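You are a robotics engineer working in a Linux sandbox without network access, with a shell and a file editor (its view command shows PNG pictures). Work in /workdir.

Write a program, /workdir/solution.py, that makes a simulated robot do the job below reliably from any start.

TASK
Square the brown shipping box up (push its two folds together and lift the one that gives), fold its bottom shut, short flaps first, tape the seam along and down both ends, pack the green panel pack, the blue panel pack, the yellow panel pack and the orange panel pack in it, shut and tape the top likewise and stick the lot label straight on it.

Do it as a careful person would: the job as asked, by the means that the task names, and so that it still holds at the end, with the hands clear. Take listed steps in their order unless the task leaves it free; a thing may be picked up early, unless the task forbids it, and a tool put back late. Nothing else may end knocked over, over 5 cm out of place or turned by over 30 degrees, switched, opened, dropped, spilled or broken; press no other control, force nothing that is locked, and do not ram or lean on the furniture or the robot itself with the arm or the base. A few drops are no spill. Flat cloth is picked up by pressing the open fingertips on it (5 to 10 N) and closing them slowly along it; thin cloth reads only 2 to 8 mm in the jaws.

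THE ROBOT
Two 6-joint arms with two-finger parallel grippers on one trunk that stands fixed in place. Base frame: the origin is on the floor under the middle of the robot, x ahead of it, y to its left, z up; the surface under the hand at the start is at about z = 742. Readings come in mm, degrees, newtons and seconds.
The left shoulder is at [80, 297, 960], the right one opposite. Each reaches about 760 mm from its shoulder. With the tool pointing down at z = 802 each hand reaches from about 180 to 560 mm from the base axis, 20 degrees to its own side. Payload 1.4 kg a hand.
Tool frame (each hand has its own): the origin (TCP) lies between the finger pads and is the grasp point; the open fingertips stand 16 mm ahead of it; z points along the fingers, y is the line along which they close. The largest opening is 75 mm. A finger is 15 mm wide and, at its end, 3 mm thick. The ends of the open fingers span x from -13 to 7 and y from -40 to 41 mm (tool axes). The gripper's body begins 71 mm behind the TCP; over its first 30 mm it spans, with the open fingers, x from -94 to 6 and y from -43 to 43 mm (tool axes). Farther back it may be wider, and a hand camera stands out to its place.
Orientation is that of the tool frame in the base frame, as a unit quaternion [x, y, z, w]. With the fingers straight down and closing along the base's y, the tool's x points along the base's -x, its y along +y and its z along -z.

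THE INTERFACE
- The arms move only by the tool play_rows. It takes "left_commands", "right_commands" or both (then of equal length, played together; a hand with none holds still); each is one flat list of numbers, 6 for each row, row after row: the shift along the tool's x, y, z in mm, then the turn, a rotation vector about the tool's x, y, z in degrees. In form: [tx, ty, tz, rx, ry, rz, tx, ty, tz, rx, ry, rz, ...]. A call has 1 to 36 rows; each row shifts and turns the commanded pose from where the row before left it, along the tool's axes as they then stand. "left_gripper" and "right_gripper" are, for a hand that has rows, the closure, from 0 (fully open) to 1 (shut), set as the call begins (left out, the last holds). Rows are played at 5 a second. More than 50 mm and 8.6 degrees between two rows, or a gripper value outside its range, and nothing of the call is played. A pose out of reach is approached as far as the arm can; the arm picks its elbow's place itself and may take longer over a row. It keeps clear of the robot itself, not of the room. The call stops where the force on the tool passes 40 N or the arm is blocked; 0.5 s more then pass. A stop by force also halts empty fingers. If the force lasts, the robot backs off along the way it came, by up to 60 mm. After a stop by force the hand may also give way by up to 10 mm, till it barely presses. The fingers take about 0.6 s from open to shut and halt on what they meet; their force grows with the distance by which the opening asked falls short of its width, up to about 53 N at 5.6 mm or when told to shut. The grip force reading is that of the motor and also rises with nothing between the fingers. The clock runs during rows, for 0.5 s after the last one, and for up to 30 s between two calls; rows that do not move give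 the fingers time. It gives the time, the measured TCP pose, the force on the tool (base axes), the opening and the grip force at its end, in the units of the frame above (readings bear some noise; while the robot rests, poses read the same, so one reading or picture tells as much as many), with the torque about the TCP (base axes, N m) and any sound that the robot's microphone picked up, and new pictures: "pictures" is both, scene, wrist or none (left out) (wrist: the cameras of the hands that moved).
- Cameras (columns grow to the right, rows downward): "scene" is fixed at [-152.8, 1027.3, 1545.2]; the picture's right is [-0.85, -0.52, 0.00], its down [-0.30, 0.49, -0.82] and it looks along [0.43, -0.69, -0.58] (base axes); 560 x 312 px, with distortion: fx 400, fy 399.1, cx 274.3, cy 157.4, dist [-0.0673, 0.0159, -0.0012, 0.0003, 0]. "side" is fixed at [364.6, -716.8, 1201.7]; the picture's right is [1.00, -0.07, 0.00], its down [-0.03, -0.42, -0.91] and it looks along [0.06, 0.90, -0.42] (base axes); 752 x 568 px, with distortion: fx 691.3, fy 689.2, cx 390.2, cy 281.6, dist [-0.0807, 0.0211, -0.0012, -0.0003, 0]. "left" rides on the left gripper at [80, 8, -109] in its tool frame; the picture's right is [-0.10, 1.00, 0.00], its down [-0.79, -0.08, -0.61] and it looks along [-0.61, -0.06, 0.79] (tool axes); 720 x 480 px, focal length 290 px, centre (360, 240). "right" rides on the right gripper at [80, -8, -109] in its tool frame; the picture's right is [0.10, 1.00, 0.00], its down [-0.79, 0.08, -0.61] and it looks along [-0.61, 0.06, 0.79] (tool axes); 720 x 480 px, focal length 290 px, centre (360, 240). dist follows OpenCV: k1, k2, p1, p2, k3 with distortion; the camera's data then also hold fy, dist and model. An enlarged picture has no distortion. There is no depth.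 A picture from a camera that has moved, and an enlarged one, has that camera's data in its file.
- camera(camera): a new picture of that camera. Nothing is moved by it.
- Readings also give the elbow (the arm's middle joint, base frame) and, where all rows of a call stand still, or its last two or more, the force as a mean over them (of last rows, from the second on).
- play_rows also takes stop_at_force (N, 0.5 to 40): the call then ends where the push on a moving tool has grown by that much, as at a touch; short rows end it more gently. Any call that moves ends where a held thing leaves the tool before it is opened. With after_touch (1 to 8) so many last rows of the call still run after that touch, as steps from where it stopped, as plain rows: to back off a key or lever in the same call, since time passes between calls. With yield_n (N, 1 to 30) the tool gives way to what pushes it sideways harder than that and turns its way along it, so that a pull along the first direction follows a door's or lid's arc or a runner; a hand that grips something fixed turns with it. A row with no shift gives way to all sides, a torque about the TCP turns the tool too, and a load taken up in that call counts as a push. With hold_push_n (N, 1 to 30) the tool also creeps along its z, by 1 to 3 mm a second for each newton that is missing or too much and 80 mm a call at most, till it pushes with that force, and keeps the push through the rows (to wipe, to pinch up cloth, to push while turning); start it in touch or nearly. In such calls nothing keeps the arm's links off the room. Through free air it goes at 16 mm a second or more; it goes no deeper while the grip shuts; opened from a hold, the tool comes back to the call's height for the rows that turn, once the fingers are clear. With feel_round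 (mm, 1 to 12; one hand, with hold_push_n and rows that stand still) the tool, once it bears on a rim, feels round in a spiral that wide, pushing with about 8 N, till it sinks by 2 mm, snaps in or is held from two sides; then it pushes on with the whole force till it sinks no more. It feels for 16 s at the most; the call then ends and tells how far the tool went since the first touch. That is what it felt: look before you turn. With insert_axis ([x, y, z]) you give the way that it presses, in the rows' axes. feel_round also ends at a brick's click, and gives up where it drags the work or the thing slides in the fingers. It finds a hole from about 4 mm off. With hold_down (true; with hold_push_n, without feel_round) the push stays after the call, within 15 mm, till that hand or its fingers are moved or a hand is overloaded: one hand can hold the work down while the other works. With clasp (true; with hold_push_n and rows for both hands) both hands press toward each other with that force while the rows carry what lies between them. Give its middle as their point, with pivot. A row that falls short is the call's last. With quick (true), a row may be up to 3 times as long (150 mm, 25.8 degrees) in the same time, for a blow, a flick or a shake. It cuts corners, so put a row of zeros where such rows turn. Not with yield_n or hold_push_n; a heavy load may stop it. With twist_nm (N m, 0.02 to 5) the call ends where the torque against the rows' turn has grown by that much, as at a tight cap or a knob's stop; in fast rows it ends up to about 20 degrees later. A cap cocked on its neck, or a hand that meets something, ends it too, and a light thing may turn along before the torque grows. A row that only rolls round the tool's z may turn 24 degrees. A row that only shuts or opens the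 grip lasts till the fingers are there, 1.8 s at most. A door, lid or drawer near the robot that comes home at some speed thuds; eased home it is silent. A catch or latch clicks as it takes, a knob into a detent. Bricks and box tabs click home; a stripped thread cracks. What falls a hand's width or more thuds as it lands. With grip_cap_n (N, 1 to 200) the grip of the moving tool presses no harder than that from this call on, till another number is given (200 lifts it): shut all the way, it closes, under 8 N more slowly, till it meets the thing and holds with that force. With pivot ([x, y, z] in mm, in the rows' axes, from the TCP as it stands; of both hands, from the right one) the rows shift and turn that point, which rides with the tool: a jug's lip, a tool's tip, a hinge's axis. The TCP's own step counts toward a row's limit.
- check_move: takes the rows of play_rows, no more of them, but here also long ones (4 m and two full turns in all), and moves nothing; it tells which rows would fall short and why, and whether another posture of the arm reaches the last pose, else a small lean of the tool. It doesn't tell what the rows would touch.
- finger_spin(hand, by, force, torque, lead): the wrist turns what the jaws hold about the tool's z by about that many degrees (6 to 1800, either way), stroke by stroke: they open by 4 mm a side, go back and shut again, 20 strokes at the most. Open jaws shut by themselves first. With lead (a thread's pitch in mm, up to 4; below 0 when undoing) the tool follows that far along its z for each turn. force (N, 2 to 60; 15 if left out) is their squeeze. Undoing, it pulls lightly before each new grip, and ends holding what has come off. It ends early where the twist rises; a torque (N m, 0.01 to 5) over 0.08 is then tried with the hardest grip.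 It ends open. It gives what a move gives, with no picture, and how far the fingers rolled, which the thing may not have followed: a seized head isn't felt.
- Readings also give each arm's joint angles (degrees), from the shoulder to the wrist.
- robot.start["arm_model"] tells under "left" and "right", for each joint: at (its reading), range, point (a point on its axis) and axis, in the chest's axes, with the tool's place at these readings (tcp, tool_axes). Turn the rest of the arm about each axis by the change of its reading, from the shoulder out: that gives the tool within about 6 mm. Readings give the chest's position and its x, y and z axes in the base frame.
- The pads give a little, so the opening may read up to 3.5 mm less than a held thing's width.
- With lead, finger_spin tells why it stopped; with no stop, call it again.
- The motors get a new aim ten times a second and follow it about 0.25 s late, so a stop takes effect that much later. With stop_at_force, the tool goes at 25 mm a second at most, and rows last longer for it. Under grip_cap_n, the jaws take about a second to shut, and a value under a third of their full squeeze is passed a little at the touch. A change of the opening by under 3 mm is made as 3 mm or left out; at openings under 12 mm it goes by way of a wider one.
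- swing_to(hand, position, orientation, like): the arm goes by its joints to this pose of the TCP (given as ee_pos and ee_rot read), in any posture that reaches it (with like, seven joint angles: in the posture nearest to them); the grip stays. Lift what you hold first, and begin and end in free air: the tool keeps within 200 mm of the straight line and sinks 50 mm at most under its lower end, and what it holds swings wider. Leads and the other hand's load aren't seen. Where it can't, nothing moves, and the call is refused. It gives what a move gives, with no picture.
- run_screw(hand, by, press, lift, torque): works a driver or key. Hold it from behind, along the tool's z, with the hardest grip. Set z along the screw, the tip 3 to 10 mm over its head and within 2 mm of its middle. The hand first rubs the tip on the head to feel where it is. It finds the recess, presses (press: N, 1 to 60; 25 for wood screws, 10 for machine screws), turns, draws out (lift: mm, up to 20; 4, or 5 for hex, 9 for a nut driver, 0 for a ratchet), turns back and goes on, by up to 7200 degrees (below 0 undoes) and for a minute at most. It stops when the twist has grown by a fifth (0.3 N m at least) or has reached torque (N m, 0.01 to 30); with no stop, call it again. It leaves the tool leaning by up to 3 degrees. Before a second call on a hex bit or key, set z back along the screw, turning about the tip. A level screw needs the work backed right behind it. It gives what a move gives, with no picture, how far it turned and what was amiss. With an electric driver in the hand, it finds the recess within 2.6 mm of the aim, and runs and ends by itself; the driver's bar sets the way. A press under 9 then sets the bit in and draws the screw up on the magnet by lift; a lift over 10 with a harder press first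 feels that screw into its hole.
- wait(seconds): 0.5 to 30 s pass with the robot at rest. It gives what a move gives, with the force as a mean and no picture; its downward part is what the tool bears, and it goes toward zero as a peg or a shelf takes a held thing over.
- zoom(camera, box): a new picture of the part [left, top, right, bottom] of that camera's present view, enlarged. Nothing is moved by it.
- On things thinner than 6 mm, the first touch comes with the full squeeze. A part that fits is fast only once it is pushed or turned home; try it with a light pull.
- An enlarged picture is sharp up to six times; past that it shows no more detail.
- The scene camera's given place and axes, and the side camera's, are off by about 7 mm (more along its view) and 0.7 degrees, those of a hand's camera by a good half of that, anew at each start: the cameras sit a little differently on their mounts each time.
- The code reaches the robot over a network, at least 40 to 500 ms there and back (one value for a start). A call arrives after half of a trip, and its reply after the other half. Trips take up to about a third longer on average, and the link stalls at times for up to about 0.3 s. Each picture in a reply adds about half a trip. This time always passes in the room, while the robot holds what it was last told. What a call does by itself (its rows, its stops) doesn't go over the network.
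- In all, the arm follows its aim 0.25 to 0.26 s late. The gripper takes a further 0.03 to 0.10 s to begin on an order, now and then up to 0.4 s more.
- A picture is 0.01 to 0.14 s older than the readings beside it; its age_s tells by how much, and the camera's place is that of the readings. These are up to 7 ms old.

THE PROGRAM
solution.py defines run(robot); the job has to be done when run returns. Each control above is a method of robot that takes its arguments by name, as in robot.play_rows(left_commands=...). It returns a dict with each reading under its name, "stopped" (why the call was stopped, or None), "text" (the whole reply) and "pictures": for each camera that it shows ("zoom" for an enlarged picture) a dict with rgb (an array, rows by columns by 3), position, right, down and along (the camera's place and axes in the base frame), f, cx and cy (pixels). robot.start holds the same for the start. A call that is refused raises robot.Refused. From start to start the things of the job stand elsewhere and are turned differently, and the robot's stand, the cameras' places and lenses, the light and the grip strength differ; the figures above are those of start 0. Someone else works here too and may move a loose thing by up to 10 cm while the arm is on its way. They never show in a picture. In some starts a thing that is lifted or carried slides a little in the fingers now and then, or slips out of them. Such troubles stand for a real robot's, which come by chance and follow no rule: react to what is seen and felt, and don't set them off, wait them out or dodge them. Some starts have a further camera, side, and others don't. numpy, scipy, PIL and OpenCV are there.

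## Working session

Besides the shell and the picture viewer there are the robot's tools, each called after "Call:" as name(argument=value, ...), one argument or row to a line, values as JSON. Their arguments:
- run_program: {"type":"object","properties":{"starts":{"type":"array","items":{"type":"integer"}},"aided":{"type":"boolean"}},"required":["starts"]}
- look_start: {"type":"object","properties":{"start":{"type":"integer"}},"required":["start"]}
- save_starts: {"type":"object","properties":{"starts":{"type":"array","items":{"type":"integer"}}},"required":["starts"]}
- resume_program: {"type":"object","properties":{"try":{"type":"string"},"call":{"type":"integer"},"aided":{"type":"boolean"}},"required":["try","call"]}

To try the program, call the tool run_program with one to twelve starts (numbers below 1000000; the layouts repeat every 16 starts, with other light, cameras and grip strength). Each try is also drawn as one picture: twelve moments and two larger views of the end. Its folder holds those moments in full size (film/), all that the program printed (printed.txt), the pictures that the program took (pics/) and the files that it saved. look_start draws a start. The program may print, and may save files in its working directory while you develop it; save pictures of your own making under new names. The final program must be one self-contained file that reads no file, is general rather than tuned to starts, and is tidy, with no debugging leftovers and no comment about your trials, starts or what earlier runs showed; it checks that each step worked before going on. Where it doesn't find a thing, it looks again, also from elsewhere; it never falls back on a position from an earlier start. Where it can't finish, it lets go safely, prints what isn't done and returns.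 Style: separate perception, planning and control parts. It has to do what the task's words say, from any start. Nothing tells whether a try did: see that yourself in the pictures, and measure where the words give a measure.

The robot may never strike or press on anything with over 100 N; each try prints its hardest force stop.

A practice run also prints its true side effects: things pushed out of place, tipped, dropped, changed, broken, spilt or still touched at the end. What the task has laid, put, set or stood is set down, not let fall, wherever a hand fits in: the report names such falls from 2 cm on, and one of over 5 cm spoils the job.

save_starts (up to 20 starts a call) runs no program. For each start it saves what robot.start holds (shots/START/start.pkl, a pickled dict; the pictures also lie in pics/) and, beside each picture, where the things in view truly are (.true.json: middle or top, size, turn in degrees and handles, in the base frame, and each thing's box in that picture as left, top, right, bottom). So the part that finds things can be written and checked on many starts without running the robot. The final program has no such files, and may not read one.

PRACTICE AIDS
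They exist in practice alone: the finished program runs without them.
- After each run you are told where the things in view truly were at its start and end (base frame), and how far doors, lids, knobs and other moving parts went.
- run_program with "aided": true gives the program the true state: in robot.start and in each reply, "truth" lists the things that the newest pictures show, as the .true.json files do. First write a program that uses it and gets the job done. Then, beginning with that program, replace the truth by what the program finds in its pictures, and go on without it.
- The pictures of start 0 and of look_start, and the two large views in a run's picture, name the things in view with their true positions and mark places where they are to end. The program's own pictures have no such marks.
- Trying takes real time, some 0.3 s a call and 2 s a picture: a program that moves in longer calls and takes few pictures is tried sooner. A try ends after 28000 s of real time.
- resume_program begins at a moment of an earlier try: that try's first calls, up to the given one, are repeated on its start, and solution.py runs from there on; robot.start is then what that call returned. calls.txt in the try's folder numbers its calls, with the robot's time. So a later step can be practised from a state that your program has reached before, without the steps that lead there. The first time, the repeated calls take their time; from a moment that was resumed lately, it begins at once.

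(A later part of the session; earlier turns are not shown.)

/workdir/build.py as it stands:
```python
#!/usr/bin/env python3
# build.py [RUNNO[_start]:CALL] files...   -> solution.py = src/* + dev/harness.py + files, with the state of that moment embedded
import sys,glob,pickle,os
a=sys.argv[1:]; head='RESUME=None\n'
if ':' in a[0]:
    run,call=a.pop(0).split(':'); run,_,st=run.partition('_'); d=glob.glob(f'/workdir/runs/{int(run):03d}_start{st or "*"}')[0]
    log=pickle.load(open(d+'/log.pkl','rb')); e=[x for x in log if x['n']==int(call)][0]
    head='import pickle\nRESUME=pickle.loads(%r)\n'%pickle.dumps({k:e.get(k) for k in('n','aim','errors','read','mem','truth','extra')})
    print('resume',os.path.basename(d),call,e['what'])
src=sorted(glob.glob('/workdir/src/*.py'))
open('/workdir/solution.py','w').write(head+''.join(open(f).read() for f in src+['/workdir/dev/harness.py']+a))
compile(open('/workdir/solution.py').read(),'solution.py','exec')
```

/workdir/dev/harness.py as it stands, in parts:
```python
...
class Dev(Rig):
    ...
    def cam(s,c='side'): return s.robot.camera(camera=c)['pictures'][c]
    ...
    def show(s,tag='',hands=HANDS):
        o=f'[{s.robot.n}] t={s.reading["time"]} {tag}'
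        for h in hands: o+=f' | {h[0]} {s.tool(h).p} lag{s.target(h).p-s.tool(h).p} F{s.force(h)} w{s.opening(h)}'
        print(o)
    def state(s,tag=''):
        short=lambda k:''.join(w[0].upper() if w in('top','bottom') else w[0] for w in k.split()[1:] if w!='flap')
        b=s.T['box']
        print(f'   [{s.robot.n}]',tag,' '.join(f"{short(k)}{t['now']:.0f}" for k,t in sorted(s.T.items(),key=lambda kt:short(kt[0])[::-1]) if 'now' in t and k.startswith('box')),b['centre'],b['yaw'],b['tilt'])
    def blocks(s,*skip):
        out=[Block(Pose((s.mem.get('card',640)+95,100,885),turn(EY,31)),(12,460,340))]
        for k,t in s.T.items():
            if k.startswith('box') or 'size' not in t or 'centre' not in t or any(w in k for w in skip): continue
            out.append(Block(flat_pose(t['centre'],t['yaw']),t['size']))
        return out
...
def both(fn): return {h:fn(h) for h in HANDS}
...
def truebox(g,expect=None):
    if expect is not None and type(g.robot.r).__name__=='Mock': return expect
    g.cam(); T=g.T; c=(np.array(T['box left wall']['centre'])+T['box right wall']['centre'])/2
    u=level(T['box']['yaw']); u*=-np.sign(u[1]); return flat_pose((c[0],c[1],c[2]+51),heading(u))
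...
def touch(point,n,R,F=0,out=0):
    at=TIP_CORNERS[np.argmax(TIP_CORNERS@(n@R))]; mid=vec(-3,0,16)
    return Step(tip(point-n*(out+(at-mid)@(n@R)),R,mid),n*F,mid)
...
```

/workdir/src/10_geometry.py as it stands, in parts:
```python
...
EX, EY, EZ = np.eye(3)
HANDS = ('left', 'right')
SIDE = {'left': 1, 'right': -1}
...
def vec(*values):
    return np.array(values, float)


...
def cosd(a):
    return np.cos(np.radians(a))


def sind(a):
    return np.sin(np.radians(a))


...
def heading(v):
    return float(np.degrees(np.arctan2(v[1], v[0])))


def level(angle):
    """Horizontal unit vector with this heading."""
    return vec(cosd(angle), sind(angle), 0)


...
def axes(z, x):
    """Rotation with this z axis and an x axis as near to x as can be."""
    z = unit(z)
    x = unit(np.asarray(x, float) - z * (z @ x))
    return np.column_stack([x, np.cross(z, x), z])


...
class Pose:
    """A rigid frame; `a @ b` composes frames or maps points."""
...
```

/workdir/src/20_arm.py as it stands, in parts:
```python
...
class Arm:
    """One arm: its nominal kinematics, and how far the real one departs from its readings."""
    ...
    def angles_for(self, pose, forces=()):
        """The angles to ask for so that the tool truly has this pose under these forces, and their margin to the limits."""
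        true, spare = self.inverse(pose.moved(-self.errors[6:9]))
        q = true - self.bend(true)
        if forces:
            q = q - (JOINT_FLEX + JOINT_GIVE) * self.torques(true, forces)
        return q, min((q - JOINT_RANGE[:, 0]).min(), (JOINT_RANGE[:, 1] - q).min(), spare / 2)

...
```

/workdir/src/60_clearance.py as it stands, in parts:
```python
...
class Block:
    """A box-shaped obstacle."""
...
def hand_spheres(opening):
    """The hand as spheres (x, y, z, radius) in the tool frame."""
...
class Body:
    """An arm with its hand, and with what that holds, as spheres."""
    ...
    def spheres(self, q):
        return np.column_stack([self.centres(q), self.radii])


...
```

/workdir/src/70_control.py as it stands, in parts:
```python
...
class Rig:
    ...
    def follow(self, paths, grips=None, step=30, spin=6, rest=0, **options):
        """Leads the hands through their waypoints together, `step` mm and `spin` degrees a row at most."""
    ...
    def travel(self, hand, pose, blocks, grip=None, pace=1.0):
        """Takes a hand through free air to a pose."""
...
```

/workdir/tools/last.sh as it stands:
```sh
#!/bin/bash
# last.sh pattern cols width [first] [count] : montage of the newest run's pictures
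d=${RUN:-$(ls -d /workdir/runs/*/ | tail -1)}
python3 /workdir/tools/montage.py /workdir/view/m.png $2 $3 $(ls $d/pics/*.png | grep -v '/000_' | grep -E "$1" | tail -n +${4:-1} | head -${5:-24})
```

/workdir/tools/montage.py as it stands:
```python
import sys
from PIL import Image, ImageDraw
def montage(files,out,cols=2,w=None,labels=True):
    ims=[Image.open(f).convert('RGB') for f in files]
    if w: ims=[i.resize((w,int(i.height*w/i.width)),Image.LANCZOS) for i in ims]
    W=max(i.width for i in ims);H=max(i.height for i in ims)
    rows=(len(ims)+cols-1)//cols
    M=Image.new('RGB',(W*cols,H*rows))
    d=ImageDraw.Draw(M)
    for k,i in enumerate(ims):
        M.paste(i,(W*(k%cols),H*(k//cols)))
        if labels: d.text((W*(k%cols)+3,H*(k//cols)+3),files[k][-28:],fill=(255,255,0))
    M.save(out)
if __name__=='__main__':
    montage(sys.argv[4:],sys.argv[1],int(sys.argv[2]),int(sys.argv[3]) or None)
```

Call:
resume_program(
  try="runs/046_start0",
  call=126,
  aided=true,
)

```text
start 0: the program ran to its end; ended at 340 s after 39 calls; force stops 0; side effects: lot blue is still touched; lot orange is still touched; picture: runs/047_start0/film.png
truly, at the start (base frame, mm): brown shipping box middle [430.0, 105.0, 744.0], turned -94.0 degrees; green panel pack middle [298.0, 418.0, 760.0], turned -43.0 degrees; brown shipping box inside top [385.0, 108.0, 820.0], turned -94.0 degrees; blue panel pack middle [335.0, 299.0, 760.0], turned 27.0 degrees; yellow panel pack middle [322.0, -218.0, 761.0], turned -16.0 degrees; orange panel pack middle [494.0, -202.0, 760.0], turned 10.0 degrees; lot label middle [397.0, 425.0, 815.0], turned -84.0 degrees; brown shipping box back bottom flap middle [330.0, -38.0, 753.0], turned to 0.0 degrees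 (shut 90.0, open 0.0); brown shipping box right bottom flap middle [331.0, -73.0, 746.0], turned to -0.0 degrees (shut 90.0, open 0.0); brown shipping box back wall middle [418.0, -45.0, 753.0], turned to 178.0 degrees (shut 90.0, open 0.0); brown shipping box right wall middle [415.0, -80.0, 746.0], turned to 2.0 degrees (shut 90.0, open 0.0); brown shipping box front bottom flap middle [341.0, 112.0, 744.0], turned to 0.0 degrees (shut 90.0, open 0.0); brown shipping box left bottom flap middle [348.0, 147.0, 750.0], turned to 0.0 degrees (shut 90.0, open 0.0); brown shipping box left wall middle [433.0, 140.0, 750.0], turned to 2.0 degrees (shut 90.0, open 0.0); brown shipping box back top flap middle [507.0, -52.0, 753.0], turned to 0.0 degrees (shut 90.0, open 0.0); label feeder middle [434.0, 429.0, 777.0], turned -84.0 degrees
truly, at the end (base frame, mm): brown shipping box middle [402.0, 2.0, 744.0], turned -90.0 degrees; green panel pack middle [298.0, 418.0, 760.0], turned -43.0 degrees; blue panel pack middle [335.0, 302.0, 760.0], turned 30.0 degrees; yellow panel pack middle [322.0, -217.0, 761.0], turned -16.0 degrees; orange panel pack middle [494.0, -202.0, 760.0], turned 10.0 degrees; lot label middle [397.0, 425.0, 815.0], turned -84.0 degrees; brown shipping box right wall middle [402.0, -110.0, 821.0], turned to 89.9 degrees (shut 90.0, open 0.0); brown shipping box left wall middle [402.0, 114.0, 821.0], turned to 89.9 degrees (shut 90.0, open 0.0); brown shipping box right bottom flap middle [355.0, -71.0, 821.0], turned to 89.9 degrees (shut 90.0, open 0.0); brown shipping box left bottom flap middle [355.0, 76.0, 821.0], turned to 89.9 degrees (shut 90.0, open 0.0); brown shipping box left top flap middle [487.0, 113.0, 821.0], turned to 1.5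 degrees (shut 90.0, open 0.0); brown shipping box right top flap middle [487.0, -110.0, 820.0], turned to 0.4 degrees (shut 90.0, open 0.0); brown shipping box front bottom flap middle [351.0, 2.0, 782.0], turned to 90.2 degrees (shut 90.0, open 0.0); brown shipping box back bottom flap middle [351.0, 2.0, 859.0], turned to 90.2 degrees (shut 90.0, open 0.0); brown shipping box back wall middle [402.0, 2.0, 897.0], turned to 90.1 degrees (shut 90.0, open 0.0); brown shipping box front top flap middle [491.0, 2.0, 744.0], turned to 0.7 degrees (shut 90.0, open 0.0)
truly, parts that move: brown shipping box back bottom flap turns from 90 (shut) to 0 (open) degrees: 0 at the start, 0 to 90.3 on the way, 90.2 at the end; brown shipping box right bottom flap turns from 90 (shut) to 0 (open) degrees: -0 at the start, -0 to 90 on the way, 89.9 at the end; brown shipping box back wall turns from 90 (shut) to 0 (open) degrees: 178 at the start, 90.1 to 178 on the way, 90.1 at the end; brown shipping box right wall turns from 90 (shut) to 0 (open) degrees: 2 at the start, 2 to 89.9 on the way, 89.9 at the end; brown shipping box front bottom flap turns from 90 (shut) to 0 (open) degrees: 0 at the start, 0 to 90.3 on the way, 90.2 at the end; brown shipping box left bottom flap turns from 90 (shut) to 0 (open) degrees: 0 at the start, 0 to 90 on the way, 89.9 at the end; brown shipping box left wall turns from 90 (shut) to 0 (open) degrees: 2 at the start, 2 to 89.9 on the way, 89.9 at the end; brown shipping box back top flap turns from 90 (shut) to 0 (open) degrees: 0 at the start, 0 to 3 on the way, 0.9 at the end
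0, 868.0] -90.0 90
   [142] aligned bB90 fB90 lB90 rB90 bT2 fT-0 lT-0 rT0 bw90 lw90 rw90 [325.0, 1.0, 868.0] -90.0 90
[401.5   1.  868. ] -90.0
   [146] clasped bB90 fB90 lB90 rB90 bT2 fT-0 lT-0 rT0 bw90 lw90 rw90 [325.0, 1.0, 868.0] -90.0 90
[146] t=313.9  | l [367.9 130.2 866.7] lag[ 1.9  1.2 -0.8] F[-0.2  7.2 -0.2] w75.0 | r [ 368.6 -129.   868.3] lag[ 1.2 -0.5 -2.4] F[ 0.3 -6.1 -0.2] w74.9
   [148] 45 bB90 fB90 lB90 rB90 bT2 fT-0 lT-0 rT0 bw90 lw90 rw90 [369.0, 0.0, 936.0] -90.0 176
[148] t=317.0  | l [375.5 129.7 916.6] lag[1.4 1.2 4.9] F[-2.6  4.2 -0.6] w75.0 | r [ 374.2 -130.7  918.6] lag[2.6 0.7 2.9] F[-1.3 -4.3 -1.5] w75.0
   [150] 90 bB90 fB90 lB90 rB90 bT2 fT-0 lT-0 rT0 bw90 lw90 rw90 [404.0, 1.0, 885.0] -90.0 133
[150] t=319.7  | l [396.9 129.3 864.8] lag[1.1 1.2 0.9] F[-1.6  6.4  0.1] w75.0 | r [ 396.8 -129.5  866.7] lag[ 1.2 -0.9 -1. ] F[-2.5 -5.2  0.9] w75.0
   [152] down bB90 fB90 lB90 rB90 bT2 fT-0 lT-0 rT0 bw90 lw90 rw90 [408.0, 1.0, 882.0] -90.0 131
[152] t=321.7  | l [400.3 128.8 862. ] lag[ -2.3   1.6 -14.3] F[1.7 7.9 2.5] w75.0 | r [ 400.4 -129.6  864. ] lag[ -2.4  -0.9 -16.3] F[-1.  -6.4  4.4] w75.0
   [154] free bB90 fB90 lB90 rB90 bT1 fT-0 lT1 rT0 bw90 lw90 rw90 [432.0, 9.0, 794.0] -83.0 90
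[342.0, 111.0, 794.0] [370.0, -111.0, 794.0]
   [157] clasped bB90 fB90 lB90 rB90 bT1 fT-0 lT3 rT0 bw90 lw90 rw90 [435.0, 11.0, 797.0] -86.0 90
[157] t=330.0  | l [349.9 131.9 821.6] lag[-6.2 -1.4 -5.3] F[1.1 5.1 1.2] w75.0 | r [ 340.1 -128.5  820.4] lag[ 3.6 -2.  -4.1] F[-0.8 -5.4  0.9] w74.9
   [159] 45 bB90 fB90 lB90 rB90 bT1 fT-0 lT2 rT0 bw90 lw90 rw90 [422.0, 10.0, 789.0] -88.0 51
[159] t=333.1  | l [374.7 132.6 854. ] lag[-7.3 -2.1  1.7] F[-0.3  4.2 -0.5] w74.9 | r [ 362.8 -128.7  860.5] lag[ 4.6 -1.7 -4.9] F[-3.2 -2.9  1.7] w75.0
   [161] 90 bB90 fB90 lB90 rB90 bT1 fT-0 lT2 rT0 bw90 lw90 rw90 [423.0, 6.0, 762.0] -89.0 22
[161] t=335.9  | l [407.2 132.7 827.5] lag[-9.9 -2.2 -5.3] F[-0.2  5.4  0.9] w75.0 | r [ 400.3 -125.5  846. ] lag[ -3.1  -5.  -23.8] F[-2.8 -3.2  4.5] w75.0
   [163] down bB90 fB90 lB90 rB90 bT1 fT-0 lT2 rT0 bw90 lw90 rw90 [423.0, 4.0, 760.0] -89.0 19
[163] t=337.8  | l [410.2 130.6 824.8] lag[-12.9  -0.2 -20.5] F[0.3 6.7 3.8] w75.0 | r [ 403.9 -126.3  834.7] lag[ -6.6  -4.1 -30.4] F[-0.6 -5.2  5.6] w75.0
  UNREACH left 5 6 [409.6 148.3 819.7] [ -0.2  66.7  73.   89.6  12.4 -85.4] -1.6
   [165] free bB90 fB90 lB90 rB90 bT1 fT1 lT2 rT0 bw90 lw90 rw90 [402.0, 2.0, 744.0] -90.0 0
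[402.0, 114.0, 821.0] [402.0, -110.0, 821.0]
```

```bash
cd /workdir && head -20 runs/047_start0/printed.txt | cut -c1-220; tools/last.sh side 3 560 4 6
```

```text
gun {'name': 'red tape gun', 'centre': [380.0, -464.0, 769.0], 'size': [307.0, 125.0, 58.0], 'yaw': 44.0, 'tilt': 0, 'foot_top_z': [740.0, 798.0], 'handles': [[325.0, -542.0, 769.0]]}
left 19 [ 8.4 -1.8 -5.1] [-2.1 -9.8 -0. ]
right 21 [-0.4  8.1 -5.9] [-7.3  3.8  5.7]
[401.5  13.  919. ] -90.0
   [137] turned bB90 fB90 lB90 rB90 bT2 fT-0 lT-0 rT0 bw90 lw90 rw90 [324.0, 13.0, 868.0] -90.0 90
   [142] aligned bB90 fB90 lB90 rB90 bT2 fT-0 lT-0 rT0 bw90 lw90 rw90 [325.0, 1.0, 868.0] -90.0 90
[401.5   1.  868. ] -90.0
   [146] clasped bB90 fB90 lB90 rB90 bT2 fT-0 lT-0 rT0 bw90 lw90 rw90 [325.0, 1.0, 868.0] -90.0 90
[146] t=313.9  | l [367.9 130.2 866.7] lag[ 1.9  1.2 -0.8] F[-0.2  7.2 -0.2] w75.0 | r [ 368.6 -129.   868.3] lag[ 1.2 -0.5 -2.4] F[ 0.3 -6.1 -0.2] w74.9
   [148] 45 bB90 fB90 lB90 rB90 bT2 fT-0 lT-0 rT0 bw90 lw90 rw90 [369.0, 0.0, 936.0] -90.0 176
[148] t=317.0  | l [375.5 129.7 916.6] lag[1.4 1.2 4.9] F[-2.6  4.2 -0.6] w75.0 | r [ 374.2 -130.7  918.6] lag[2.6 0.7 2.9] F[-1.3 -4.3 -1.5] w75.0
   [150] 90 bB90 fB90 lB90 rB90 bT2 fT-0 lT-0 rT0 bw90 lw90 rw90 [404.0, 1.0, 885.0] -90.0 133
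[150] t=319.7  | l [396.9 129.3 864.8] lag[1.1 1.2 0.9] F[-1.6  6.4  0.1] w75.0 | r [ 396.8 -129.5  866.7] lag[ 1.2 -0.9 -1. ] F[-2.5 -5.2  0.9] w75.0
   [152] down bB90 fB90 lB90 rB90 bT2 fT-0 lT-0 rT0 bw90 lw90 rw90 [408.0, 1.0, 882.0] -90.0 131
[152] t=321.7  | l [400.3 128.8 862. ] lag[ -2.3   1.6 -14.3] F[1.7 7.9 2.5] w75.0 | r [ 400.4 -129.6  864. ] lag[ -2.4  -0.9 -16.3] F[-1.  -6.4  4.4] w75.0
   [154] free bB90 fB90 lB90 rB90 bT1 fT-0 lT1 rT0 bw90 lw90 rw90 [432.0, 9.0, 794.0] -83.0 90
[342.0, 111.0, 794.0] [370.0, -111.0, 794.0]
   [157] clasped bB90 fB90 lB90 rB90 bT1 fT-0 lT3 rT0 bw90 lw90 rw90 [435.0, 11.0, 797.0] -86.0 90
[157] t=330.0  | l [349.9 131.9 821.6] lag[-6.2 -1.4 -5.3] F[1.1 5.1 1.2] w75.0 | r [ 340.1 -128.5  820.4] lag[ 3.6 -2.  -4.1] F[-0.8 -5.4  0.9] w74.9
   [159] 45 bB90 fB90 lB90 rB90 bT1 fT-0 lT2 rT0 bw90 lw90 rw90 [422.0, 10.0, 789.0] -88.0 51
```

View /workdir/view/m.png

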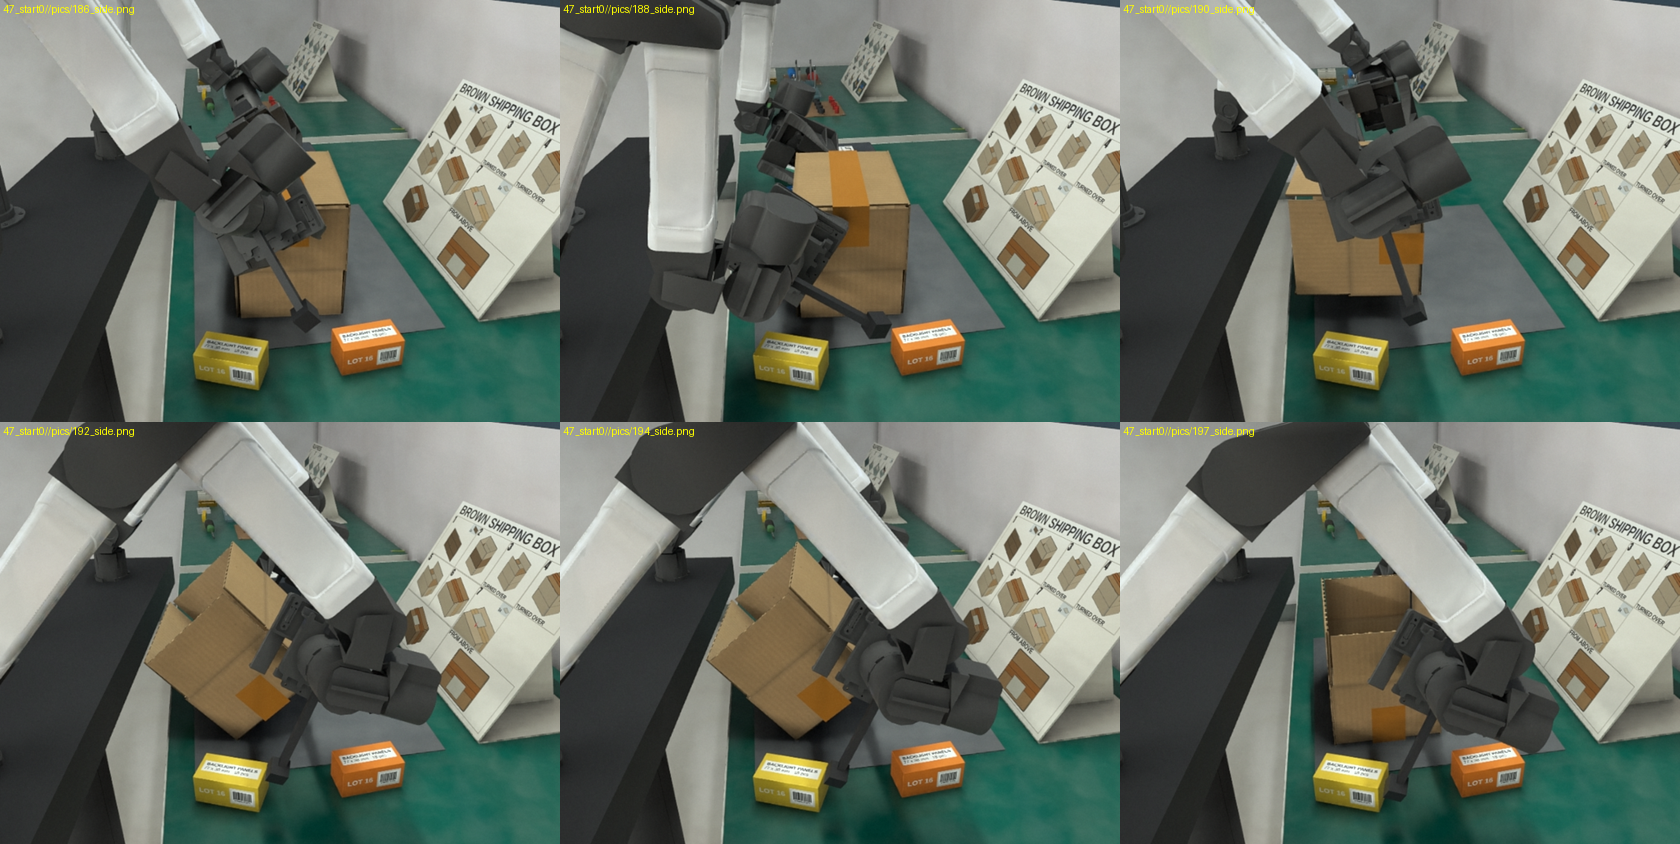

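```bash
cd /workdir && cat dev/e15.py; for r in 029 030 031 032 033; do echo "== $r"; cut -c1-170 runs/${r}_start0/printed.txt | head -14; done
```

```text
def cl(h,C,f,pitch,half,F,al,phi=0):
    """phi: direction of the lean in the tool frame, 0 = +x corner touches"""
    n=-SIDE[h]*np.cross(EZ,f); d=f*sind(pitch)+EZ*cosd(pitch)
    R=axes(n*cosd(al)+d*sind(al),-d)@turn(EZ,phi*SIDE[h])
    at=vec(5*cosd(phi)-2.5*(1-cosd(phi))*(cosd(phi)<0),0,16)
    return Step(tip(C-n*half,R,at),n*F,at)
def main(g):
    B=g.flat(); u,v=B.R[:,0],B.R[:,1]; C=B.p+EZ*77
    tube=Block(flat_pose(C,heading(u)),(245,255,158))
    for h in HANDS: g.travel(h,cl(h,C+EZ*30,v,150,140,0,35).pose,g.blocks()+[tube],grip=0)
    C=C+EZ*20
    g.follow(both(lambda h:[cl(h,C,v,150,x,F,35) for x,F in((125,0),(113,0),(113,3))]),step=5)
    C=vec(C[0]-4,10,C[2]); v=level(1.5)
    g.follow(both(lambda h:[cl(h,C,v,150,113,3,35)]),step=6,spin=2)
    g.follow(both(lambda h:[cl(h,C,v,150,130,0,35)]),step=6); g.cam(); g.state('aligned')
    if g.T['box']['yaw']==-95: g.T['box']=dict(g.T['box'],centre=[422,10,744],yaw=-88.5)
    for phi in (0,45,90,135,180):
        B=g.flat(); u,v=B.R[:,0],B.R[:,1]; C=B.p+EZ*98-v*22
        go=lambda d,half,F=0,**k: g.follow(both(lambda h:[cl(h,C+d,v,170,half,F,12,phi)]),**k)
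        go(0*v,127,step=8,grips=both(lambda h:1)); go(0*v,113,step=4); go(0*v,113,6,step=4,rest=2)
        go(EZ*40,113,6,step=8); g.cam(); g.state(f'{phi}'); print(g.angles('left'),g.angles('right'))
        g.robot.wait(seconds=2); g.cam(); g.state(f'{phi}')
        go(0*v,113,6,step=6); go(0*v,127,step=6); g.cam()
== 029
[28] t=57.4 try 3 | l [433.  166.7 825.7] lag[ 0.  -1.1  0.4] F[ 0.7  3.8 -0.2] w75.0 | r [409.  -90.7 822.9] lag[ 1.6 -0.1  3.3] F[-0.1 -3.5 -0.5] w74.8
   [30] try z3 bB0 fB0 lB-0 rB0 bT0 fT0 lT-0 rT0 bw89 lw91 rw91 [426.0, 38.0, 744.0] -96.0 0
   [32] try z8 bB0 fB0 lB-0 rB0 bT0 fT0 lT-0 rT0 bw90 lw91 rw90 [426.0, 38.0, 744.0] -96.0 0
   [34] try z25 bB0 fB0 lB-0 rB0 bT0 fT0 lT-0 rT0 bw90 lw90 rw90 [426.0, 38.0, 744.0] -95.0 0
[34] t=60.4  | l [433.6 166.5 849.9] lag[-0.5 -1.   1.3] F[ 2.   3.7 -0.7] w75.0 | r [409.3 -90.9 846.6] lag[1.4 0.  4.6] F[ 0.8 -2.  -1.7] w74.8
   [37]  bB0 fB0 lB-0 rB0 bT0 fT0 lT-0 rT0 bw90 lw90 rw90 [426.0, 37.0, 744.0] -95.0 0
[40] t=69.8 try 12 | l [433.1 164.9 825.5] lag[-0.1  0.7  0.7] F[ 1.7 12.5 -0.6] w75.0 | r [407.5 -90.3 822.3] lag[ 3.1 -0.5  3.9] F[ -1.4 -11.7  -0.4] w74.8
   [42] try z3 bB0 fB0 lB-0 rB0 bT0 fT0 lT-0 rT0 bw90 lw90 rw90 [427.0, 38.0, 744.0] -95.0 0
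   [44] try z8 bB0 fB0 lB-0 rB0 bT0 fT0 lT-0 rT0 bw90 lw90 rw90 [427.0, 38.0, 744.0] -95.0 0
   [46] try z25 bB0 fB0 lB-0 rB0 bT0 fT0 lT-0 rT0 bw90 lw90 rw90 [427.0, 38.0, 744.0] -95.0 0
[46] t=73.7  | l [433.4 164.6 847.5] lag[-0.4  1.   3.7] F[ 1.5 12.1 -0.9] w75.0 | r [409.3 -90.  848.1] lag[ 1.4 -0.8  3.1] F[ -0.1 -12.2  -1.6] w74.8
   [49]  bB0 fB0 lB-0 rB0 bT0 fT0 lT-0 rT0 bw90 lw90 rw90 [427.0, 38.0, 744.0] -95.0 0
[52] t=83.0 try 6 | l [439.  164.4 830.2] lag[-1.2  2.9 -7.6] F[-0.9  6.4  4.7] w74.7 | r [414.8 -93.9 829.8] lag[ 0.3  2.7 -7.2] F[-2.5 -8.9  5.8] w74.4
   [54] try z3 bB0 fB0 lB-0 rB0 bT0 fT0 lT-0 rT0 bw91 lw89 rw89 [427.0, 37.0, 744.0] -95.0 0
== 030
   [30] sg 1 al 36 bB0 fB0 lB-0 rB0 bT0 fT0 lT-0 rT0 bw90 lw90 rw90 [426.0, 37.0, 744.0] -95.0 0
[30] t=60.1  | l [433.6 166.4 874. ] lag[3.4 2.  4.3] F[ 0.   4.7 -0.9] w75.0 | r [411.1 -92.4 874.2] lag[ 3.  -1.9  4. ] F[-0.4 -4.6 -1. ] w74.8
   [38] sg 1 al 32 bB0 fB0 lB-0 rB0 bT0 fT0 lT-0 rT0 bw90 lw90 rw90 [426.0, 39.0, 744.0] -95.0 0
[38] t=70.6  | l [433.3 166.9 874.3] lag[4.2 2.5 2.7] F[0.3 4.9 0.7] w75.0 | r [411.1 -91.9 872.4] lag[ 3.4 -1.5  4.6] F[-0.3 -6.6 -0.2] w74.8
   [46] sg 1 al 28 bB0 fB0 lB-0 rB0 bT0 fT0 lT-0 rT0 bw91 lw89 rw89 [427.0, 43.0, 744.0] -94.0 0
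[46] t=80.8  | l [435.9 168.9 871.3] lag[3.1 2.4 4.4] F[ 0.8  4.6 -1.2] w75.0 | r [413.2 -89.9 871.6] lag[ 2.7 -1.5  4.1] F[-0.3 -6.  -0.6] w74.8
   [54] sg 1 al 24 bB0 fB0 lB-0 rB0 bT0 fT0 lT-0 rT0 bw91 lw89 rw89 [427.0, 46.0, 744.0] -94.0 0
[54] t=90.9  | l [436.6 172.3 870.5] lag[2.7 1.8 4. ] F[-0.1  4.  -0.2] w75.0 | r [414.3 -86.5 870.9] lag[ 2.1 -1.8  3.7] F[ 0.1 -4.3 -0.8] w74.8
   [62] sg 1 al 21 bB0 fB0 lB-0 rB0 bT0 fT0 lT-0 rT0 bw91 lw89 rw89 [429.0, 51.0, 744.0] -93.0 0
[62] t=100.9  | l [434.6 176.5 869. ] lag[2.8 1.6 4.6] F[ 0.2  4.8 -0.3] w75.0 | r [416.7 -82.5 869.1] lag[ 2.4 -1.8  4.5] F[-0.7 -4.9 -1.5] w74.8
   [73] sg -1 al 32 bB0 fB0 lB-0 rB0 bT0 fT0 lT-0 rT0 bw92 lw88 rw88 [430.0, 56.0, 744.0] -92.0 0
[73] t=123.7  | l [432.3 179.9 877.9] lag[2.  0.2 3.1] F[ 0.8  5.9 -1.1] w75.0 | r [418.6 -78.  875.2] lag[2.2 0.  5.8] F[ 2.  -6.  -2.6] w74.8
   [81] sg -1 al 28 bB0 fB0 lB-0 rB0 bT0 fT0 lT-0 rT0 bw92 lw88 rw88 [431.0, 61.0, 744.0] -91.0 0
[81] t=133.1  | l [432.  185.  875.6] lag[1.4 0.4 4.3] F[-1.6  5.  -0.4] w75.0 | r [423.6 -73.4 875.2] lag[0.8 0.1 4.7] F[ 0.1 -6.2 -0.5] w74.8
== 031
   [30] (20, 105, 135, 6, 0) bB0 fB0 lB-0 rB0 bT0 fT0 lT-0 rT0 bw89 lw91 rw91 [426.0, 38.0, 764.0] -95.0 1
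[30] t=58.4  | l [435.9 166.1 866.3] lag[0.8 0.2 6.3] F[ 0.1  5.1 -1.3] w75.0 | r [412.8 -91.7 867.8] lag[ 1.4 -0.5  4.7] F[ 1.2 -4.6 -2.9] w74.8
[31] t=60.6  | l [437.3 166.4 845.2] lag[-0.6 -0.1 -5.6] F[-0.8  5.4  2. ] w75.0 | r [411.5 -90.9 847.8] lag[ 2.6 -1.3 -8.3] F[-1.  -6.6  5.1] w74.6
   [38] (17, 110, 135, 6, 0) bB0 fB0 lB-0 rB0 bT0 fT0 lT-0 rT0 bw90 lw90 rw90 [426.0, 39.0, 764.0] -95.0 1
[38] t=68.9  | l [438.4 164.9 870.5] lag[2.2 1.1 6.5] F[ 3.   7.3 -2.4] w75.0 | r [412.1 -92.1 871.8] lag[ 1.4 -0.   5.1] F[ 0.9 -3.7 -3.2] w74.8
[39] t=70.9  | l [440.5 165.4 848.4] lag[ 0.2  0.7 -4.4] F[-1.4  4.3  2.3] w75.0 | r [411.1 -91.7 851.5] lag[ 2.4 -0.4 -7.6] F[-1.2 -6.1  1.7] w74.8
   [46] (20, 80, 135, 6, 0) bB0 fB0 lB-0 rB0 bT0 fT0 lT-0 rT0 bw91 lw89 rw89 [424.0, 39.0, 756.0] -95.0 1
[46] t=80.2  | l [434.7 165.8 841.9] lag[2.1 2.5 5.7] F[-0.5  3.5 -0.5] w75.0 | r [415.6 -92.  843.3] lag[-1.4  1.8  4.3] F[ 0.2 -7.  -1. ] w74.8
[47] t=82.1  | l [435.4 166.4 830. ] lag[ 1.3  1.9 -7.4] F[-1.3  3.2  3. ] w74.8 | r [414. -92. 831.] lag[ 0.1  1.8 -8.5] F[ -6.9 -10.9   9.7] w74.5
   [54] (20, 105, 135, 6, 1) bB0 fB0 lB-0 rB0 bT0 fT1 lT-0 rT0 bw92 lw88 rw88 [425.0, 43.0, 766.0] -95.0 1
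[54] t=90.6  | l [434.2 167.7 868.5] lag[1.6 0.6 4. ] F[ 0.3  3.6 -0.6] w0.0 | r [414.3 -90.  867.7] lag[-1.1 -0.2  4.9] F[ 1.5 -4.3 -2.2] w0.0
[55] t=92.7  | l [434.9 167.5 846.4] lag[ 0.9  0.8 -6.8] F[-0.3  4.8  2. ] w0.0 | r [413.  -90.3 845.5] lag[ 0.2  0.1 -6. ] F[-2.4 -7.   3.1] w0.0
   [62] (30, 105, 135, 22, 1) bB0 fB0 lB-0 rB0 bT0 fT1 lT-0 rT0 bw144 lw36 rw36 [411.0, 66.0, 808.0] -94.0 35
[62] t=103.0  | l [400.5 130.1 881.1] lag[33.2 44.  -6.5] F[ 1.9  2.8 -1.5] w0.0 | r [385.5 -49.2 889.8] lag[ 25.7 -34.5 -15.2] F[ 0.2 -0.4 -0.8] w0.0
== 032
   [29] aligned bB0 fB0 lB-0 rB0 bT0 fT0 lT-0 rT0 bw94 lw86 rw86 [428.0, 18.0, 744.0] -86.0 0
   [34] 0 bB0 fB0 lB-0 rB0 bT0 fT0 lT-0 rT0 bw76 lw104 rw104 [411.0, 0.0, 770.0] -89.0 10
[ -3.6  42.3 120.3   9.3  10.6  96.6] [  2.   44.3 113.6  16.4   9.3  85. ]
   [36] 0 bB0 fB0 lB-0 rB0 bT0 fT0 lT-0 rT0 bw76 lw104 rw104 [411.0, 0.0, 770.0] -89.0 10
   [44] 45 bB0 fB0 lB-0 rB0 bT0 fT0 lT-0 rT0 bw92 lw88 rw88 [409.0, 3.0, 779.0] -86.0 10
[ -0.7  41.8 115.2   3.7  11.1  62.9] [ -0.6  44.8 105.2  28.8   9.6  35.2]
   [46] 45 bB0 fB0 lB-0 rB0 bT0 fT0 lT-0 rT0 bw92 lw88 rw88 [408.0, 3.0, 779.0] -86.0 10
   [54] 90 bB0 fB0 lB-0 rB0 bT0 fT0 lT-0 rT0 bw92 lw88 rw88 [422.0, 10.0, 782.0] -87.0 1
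[ -0.7  36.6 113.5  11.5  11.1  17.4] [  1.6  38.6 106.4  26.    9.9  -1.5]
   [56] 90 bB0 fB0 lB-0 rB0 bT0 fT0 lT-0 rT0 bw92 lw88 rw88 [422.0, 10.0, 782.0] -87.0 1
   [64] 135 bB0 fB0 lB-0 rB0 bT0 fT0 lT-0 rT0 bw100 lw80 rw80 [417.0, 25.0, 778.0] -88.0 3
[ -0.3  29.5 119.6  12.3  11.  -26.9] [  3.4  29.8 116.5  15.3  10.1 -37. ]
   [66] 135 bB0 fB0 lB-0 rB0 bT0 fT0 lT-0 rT0 bw100 lw80 rw80 [417.0, 25.0, 778.0] -88.0 3
   [74] 180 bB0 fB0 lB-0 rB0 bT0 fT0 lT-0 rT0 bw98 lw82 rw82 [394.0, 41.0, 778.0] -89.0 16
== 033
   [28] aligned bB0 fB0 lB-0 rB0 bT0 fT0 lT-0 rT0 bw93 lw87 rw87 [427.0, 6.0, 744.0] -88.0 0
  UNREACH right 16 19 [ 404.7 -119.9  851.4] [  4.4  45.2 147.7 -88.7  12.3 -83.3] -0.7
   [30] clasped bB0 fB0 lB-0 rB0 bT0 fT0 lT-0 rT0 bw91 lw89 rw89 [427.0, 2.0, 744.0] -87.0 0
[30] t=63.6  | l [426.2 129.1 836.3] lag[ 3.4  1.4 -0.7] F[-0.2  6.8  0.6] w75.0 | r [ 428.4 -129.5  834.6] lag[ 1.2 -1.   1. ] F[-0.1 -6.1  0.7] w74.8
   [32] 45 bB0 fB0 lB-0 rB0 bT0 fT0 lT-0 rT0 bw92 lw88 rw88 [357.0, 3.0, 841.0] -87.0 45
[32] t=66.7  | l [422.7 128.9 904.4] lag[3.8 1.6 4.9] F[ 0.4  8.  -1.5] w75.0 | r [ 426.  -129.9  902.6] lag[ 0.5 -0.5  6.7] F[-0.1 -7.  -2.7] w74.8
   [34] 90 bB0 fB0 lB-0 rB0 bT0 fT0 lT-0 rT0 bw93 lw87 rw87 [320.0, 3.0, 881.0] -88.0 90
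[34] t=69.5  | l [412.5 128.1 878.4] lag[3.1 2.4 0.5] F[-0.1  5.7 -1.1] w75.0 | r [ 415.9 -130.5  874.9] lag[-0.3 -0.   4. ] F[-3.  -3.4 -1.5] w74.8
   [36] down bB0 fB0 lB-0 rB0 bT0 fT0 lT-0 rT0 bw92 lw88 rw88 [321.0, 2.0, 873.0] -89.0 90
[36] t=71.2  | l [413.  129.3 867.2] lag[ 2.6  1.2 -3.3] F[-2.6  4.6  1.2] w75.0 | r [ 416.7 -129.6  869.1] lag[-1.1 -0.8 -5.2] F[ 0.5 -5.   1.9] w74.8
   [38] free bB0 fB0 lB-0 rB0 bT0 fT0 lT-0 rT0 bw92 lw88 rw88 [321.0, 2.0, 868.0] -88.0 90
{'name': 'brown shipping box', 'centre': [321.0, 2.0, 868.0], 'size': [220.0, 101.0, 4.0], 'yaw': -88.0, 'tilt': 90, 'foot_top_z': [818.0, 919.0]} {'name': 'brown shippin
```

```bash
cd /workdir && cat >> dev/harness.py <<'EOF'
def pin(h,C,f,pitch,spin,half=113,F=0,al=13):
    """closed fingertip on the end wall; `spin` is the direction of the tool's x about the box's long axis, as a pitch"""
    n=-SIDE[h]*np.cross(EZ,f); D=lambda p:f*sind(p)+EZ*cosd(p)
    return touch(C-n*half,n,axes(n*cosd(al)+D(pitch)*sind(al),D(spin)),F)
EOF
cat > /tmp/a.py <<'EOF'
exec(open('/workdir/tools/lib.py').read())
arms={h:Arm(h) for h in HANDS}; S=hand_spheres(0)
bodies={h:Body(arms[h],0) for h in HANDS}
for z in (830,867):
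  print('z',z)
  for p in range(120,241,20):
    row=''
    for sp in range(-180,181,20):
        m=min(arms[h].angles_for(pin(h,vec(400,0,z),EX,p,sp).pose)[1] for h in HANDS)
        b=bodies['left'].spheres(arms['left'].angles_for(pin('left',vec(400,0,z),EX,p,sp).pose)[0])
        row+=f'{(b[:,2]-b[:,3]).min():5.0f}' if m>3 else '    .'
    print(p,row)
print('   ',''.join(f'{s:5d}' for s in range(-180,181,20)))
EOF
python3 /tmp/a.py
```

```text
z 830
120   740  745  758  780  800  788  766  751    .    .    .    .    .    .  800  784  761  746  740
140   749  753  767  788  807  795  773  758  753    .    .    .    .    .    .  793  770  754  749
160   754  759  773  795  811  799  777  763  757  761    .    .    .    .    .    .  775  760  754
180   756  761  776  798  812  799  778  764  759  763  759    .    .    .    .    .    .  762  756
200   755  760  775  798  811  797  776  763  758  762  757  762    .    .    .    .    .    .  755
220     .  755  770  793  797  781  767  755  746  742  744  750  762    .    .    .    .    .    .
240     .    .    .    .    .    .    .    .    .    .  717  724  735  748    .    .    .    .    .
z 867
120   777  782  795  817  837  825  803  788    .    .    .    .    .    .  837  821  798  783  777
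140   786  790  804  825  844  832  810  795  790    .    .    .    .    .    .  830  807  791  786
160   791  796  810  832  848  836  814  800  794  798    .    .    .    .    .    .  812  797  791
180   793  798  813  835  849  836  815  801  796  800  796    .    .    .    .    .    .  799  793
200   792  797  812  835  848  834  813  800  795  799  794  799    .    .    .    .    .    .  792
220     .  792  807  830  834  818  804  792  783  779  781  787  799    .    .    .    .    .    .
240     .    .    .    .    .    .    .    .    .    .    .    .    .    .    .    .    .    .    .
     -180 -160 -140 -120 -100  -80  -60  -40  -20    0   20   40   60   80  100  120  140  160  180
```

```bash
cd /workdir && cat > dev/e28.py <<'EOF'
def main(g):
    B=truebox(g); v=B.R[:,1]; shut=Block(Pose(B.p-EZ*88,B.R),(226,156,176)); C=B.p-EZ*82
    go=lambda path,**k:g.follow(both(lambda h:[p[h] for p in path]),**k)
    def at(t,z,half=113,F=6):
        k=t/180; f=level(heading(v)*(1-k)); return both(lambda h:pin(h,vec(C[0]+(400-C[0])*k,C[1]*(1-k),z),f,130+50*k,112+t,half,F))
    for h in HANDS: g.travel(h,at(0,C[2],140,0)[h].pose,g.blocks()+[shut],grip=1)
    go([at(0,C[2],120,0),at(0,C[2],113,0),at(0,C[2])],step=6,rest=2); g.cam(); g.state('clasped'); g.show()
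    go([at(0,C[2]+20)]+[at(t,min(C[2]+20+t,880)) for t in range(0,61,6)],step=8); g.cam(); g.state('60'); g.show()
    go([at(t,880) for t in range(66,121,6)],step=12); g.cam(); g.state('120'); g.show()
    go([at(t,min(880,845+180-t)) for t in range(126,181,6)],step=12); g.cam(); g.state('180'); g.show()
    go([at(180,742+82-3)],step=4); g.cam(); g.state('down'); g.show()
    go([at(180,821,113,0),at(180,821,135,0)],step=6); g.cam(); g.state('free'); print(g.T['box left wall']['centre'],g.T['box right wall']['centre'])
EOF
./build.py 47:137 dev/e28.py; tools/dry.py 128 | grep -E 'UNR|EXC|dry|^left|^right' | cut -c1-200
```

```text
resume 047_start0 137 camera
  UNREACH left 33 34 [410.1 176.7 832.5] [  -6.1   34.2  138.5  -15.6    7.8 -127.7] -9.7
  UNREACH left 0 11 [410.  171.8 831.7] [  -5.2   34.4  139.9  -22.3    8.3 -122.7] -4.7
dry time 325
```

```bash
cd /workdir && sed -i 's/f,130+50\*k,112+t,half,F))/f,128+52*k,118+t*.96,half,F,15))/' dev/e28.py && ./build.py 47:137 dev/e28.py; tools/dry.py 128 | grep -E 'UNR|EXC|dry|^left|^right' | cut -c1-200
```

```text
resume 047_start0 137 camera
dry time 322
```

Call:
resume_program(
  try="runs/047_start0",
  call=137,
  aided=true,
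)

```text
start 0: the program ran to its end; ended at 323 s after 15 calls; force stops 0; side effects: none; picture: runs/048_start0/film.png
truly, at the start (base frame, mm): brown shipping box middle [430.0, 105.0, 744.0], turned -94.0 degrees; green panel pack middle [298.0, 418.0, 760.0], turned -43.0 degrees; brown shipping box inside top [385.0, 108.0, 820.0], turned -94.0 degrees; blue panel pack middle [335.0, 299.0, 760.0], turned 27.0 degrees; yellow panel pack middle [322.0, -218.0, 761.0], turned -16.0 degrees; orange panel pack middle [494.0, -202.0, 760.0], turned 10.0 degrees; lot label middle [397.0, 425.0, 815.0], turned -84.0 degrees; brown shipping box back bottom flap middle [330.0, -38.0, 753.0], turned to 0.0 degrees (shut 90.0, open 0.0); brown shipping box right bottom flap middle [331.0, -73.0, 746.0], turned to -0.0 degrees (shut 90.0, open 0.0); brown shipping box back wall middle [418.0, -45.0, 753.0], turned to 178.0 degrees (shut 90.0, open 0.0); brown shipping box right wall middle [415.0, -80.0, 746.0], turned to 2.0 degrees (shut 90.0, open 0.0); brown shipping box front bottom flap middle [341.0, 112.0, 744.0], turned to 0.0 degrees (shut 90.0, open 0.0); brown shipping box left bottom flap middle [348.0, 147.0, 750.0], turned to 0.0 degrees (shut 90.0, open 0.0); brown shipping box left wall middle [433.0, 140.0, 750.0], turned to 2.0 degrees (shut 90.0, open 0.0); brown shipping box back top flap middle [507.0, -52.0, 753.0], turned to 0.0 degrees (shut 90.0, open 0.0); label feeder middle [434.0, 429.0, 777.0], turned -84.0 degrees
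truly, at the end (base frame, mm): green panel pack middle [298.0, 418.0, 760.0], turned -43.0 degrees; blue panel pack middle [335.0, 299.0, 760.0], turned 27.0 degrees; yellow panel pack middle [322.0, -218.0, 761.0], turned -16.0 degrees; orange panel pack middle [494.0, -202.0, 760.0], turned 10.0 degrees; lot label middle [397.0, 425.0, 815.0], turned -84.0 degrees; brown shipping box right wall middle [398.0, -112.0, 794.0], turned to 89.8 degrees (shut 90.0, open 0.0); brown shipping box left wall middle [400.0, 112.0, 794.0], turned to 89.8 degrees (shut 90.0, open 0.0); brown shipping box left top flap middle [400.0, 112.0, 879.0], turned to -0.0 degrees (shut 90.0, open 0.0); brown shipping box right top flap middle [398.0, -112.0, 879.0], turned to 0.0 degrees (shut 90.0, open 0.0); brown shipping box right bottom flap middle [399.0, -74.0, 748.0], turned to 90.0 degrees (shut 90.0, open 0.0); brown shipping box back wall middle [322.0, 0.0, 794.0], turned to 90.2 degrees (shut 90.0, open 0.0); brown shipping box back top flap middle [323.0, 0.0, 883.0], turned to 1.3 degrees (shut 90.0, open 0.0); brown shipping box back bottom flap middle [361.0, 0.0, 744.0], turned to 90.3 degrees (shut 90.0, open 0.0); brown shipping box front top flap middle [476.0, -1.0, 883.0], turned to -0.2 degrees (shut 90.0, open 0.0); label feeder middle [434.0, 429.0, 777.0], turned -84.0 degrees; red tape gun middle [380.0, -464.0, 769.0], turned 44.0 degrees
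truly, parts that move: brown shipping box back bottom flap turns from 90 (shut) to 0 (open) degrees: 0 at the start, 0 to 90.3 on the way, 90.3 at the end; brown shipping box right bottom flap turns from 90 (shut) to 0 (open) degrees: -0 at the start, -0 to 90 on the way, 90 at the end; brown shipping box back wall turns from 90 (shut) to 0 (open) degrees: 178 at the start, 90.2 to 178 on the way, 90.2 at the end; brown shipping box right wall turns from 90 (shut) to 0 (open) degrees: 2 at the start, 2 to 89.8 on the way, 89.8 at the end; brown shipping box front bottom flap turns from 90 (shut) to 0 (open) degrees: 0 at the start, 0 to 90.3 on the way, 90.2 at the end; brown shipping box left bottom flap turns from 90 (shut) to 0 (open) degrees: 0 at the start, 0 to 90 on the way, 90 at the end; brown shipping box left wall turns from 90 (shut) to 0 (open) degrees: 2 at the start, 2 to 89.8 on the way, 89.8 at the end; brown shipping box back top flap turns from 90 (shut) to 0 (open) degrees: 0 at the start, 0 to 1.9 on the way, 1.3 at the end
   [142] clasped bB90 fB90 lB90 rB90 bT2 fT-0 lT-0 rT0 bw90 lw90 rw90 [325.0, 14.0, 868.0] -90.0 90
[142] t=309.6  | l [396.5 140.9 839.2] lag[ 4.3  3.5 -1. ] F[-1.1  4.5 -0.1] w0.0 | r [ 398.7 -116.8  841. ] lag[ 2.1 -1.6 -2.8] F[-0.5 -5.2 -0.1] w0.0
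   [144] 60 bB90 fB90 lB90 rB90 bT2 fT-0 lT-0 rT0 bw90 lw90 rw90 [384.0, 8.0, 962.0] -90.0 150
[144] t=313.3  | l [396.4 137.6 879.5] lag[2.4 2.3 1. ] F[-2.   4.8  0.1] w0.0 | r [ 393.9 -120.9  878.8] lag[ 4.9 -1.7  1.7] F[ 0.8 -6.9  1. ] w0.0
   [146] 120 bB90 fB90 lB90 rB90 bT1 fT-0 lT-0 rT0 bw90 lw90 rw90 [462.0, 3.0, 932.0] -91.0 147
[146] t=316.1  | l [394.6 132.  880.8] lag[2.2 2.3 1.4] F[-1.8  4.8 -0.6] w0.0 | r [ 392.  -125.2  880.7] lag[ 4.8 -0.4  1.5] F[-0.9 -5.6 -0.2] w0.0
   [148] 180 bB90 fB90 lB90 rB90 bT1 fT-0 lT-0 rT0 bw90 lw90 rw90 [478.0, -1.0, 822.0] -91.0 91
[148] t=319.0  | l [396.6 126.9 849.1] lag[0.6 2.6 1.1] F[-1.   7.7  0.8] w0.0 | r [ 395.2 -129.9  847.9] lag[2.  0.3 2.2] F[ 0.4 -7.9 -1.9] w0.0
   [150] down bB90 fB90 lB90 rB90 bT1 fT-0 lT-0 rT0 bw90 lw90 rw90 [478.0, -1.0, 822.0] -91.0 91
[150] t=321.1  | l [394.6 127.  826.1] lag[2.6 2.5 0. ] F[-1.2  4.7 -0.5] w0.0 | r [ 395.  -129.9  824. ] lag[2.2 0.4 2.2] F[-1.  -5.  -1.1] w0.0
   [152] free bB90 fB90 lB90 rB90 bT1 fT-0 lT-0 rT0 bw90 lw90 rw90 [478.0, -1.0, 822.0] -91.0 91
[400.0, 112.0, 794.0] [398.0, -112.0, 794.0]
```

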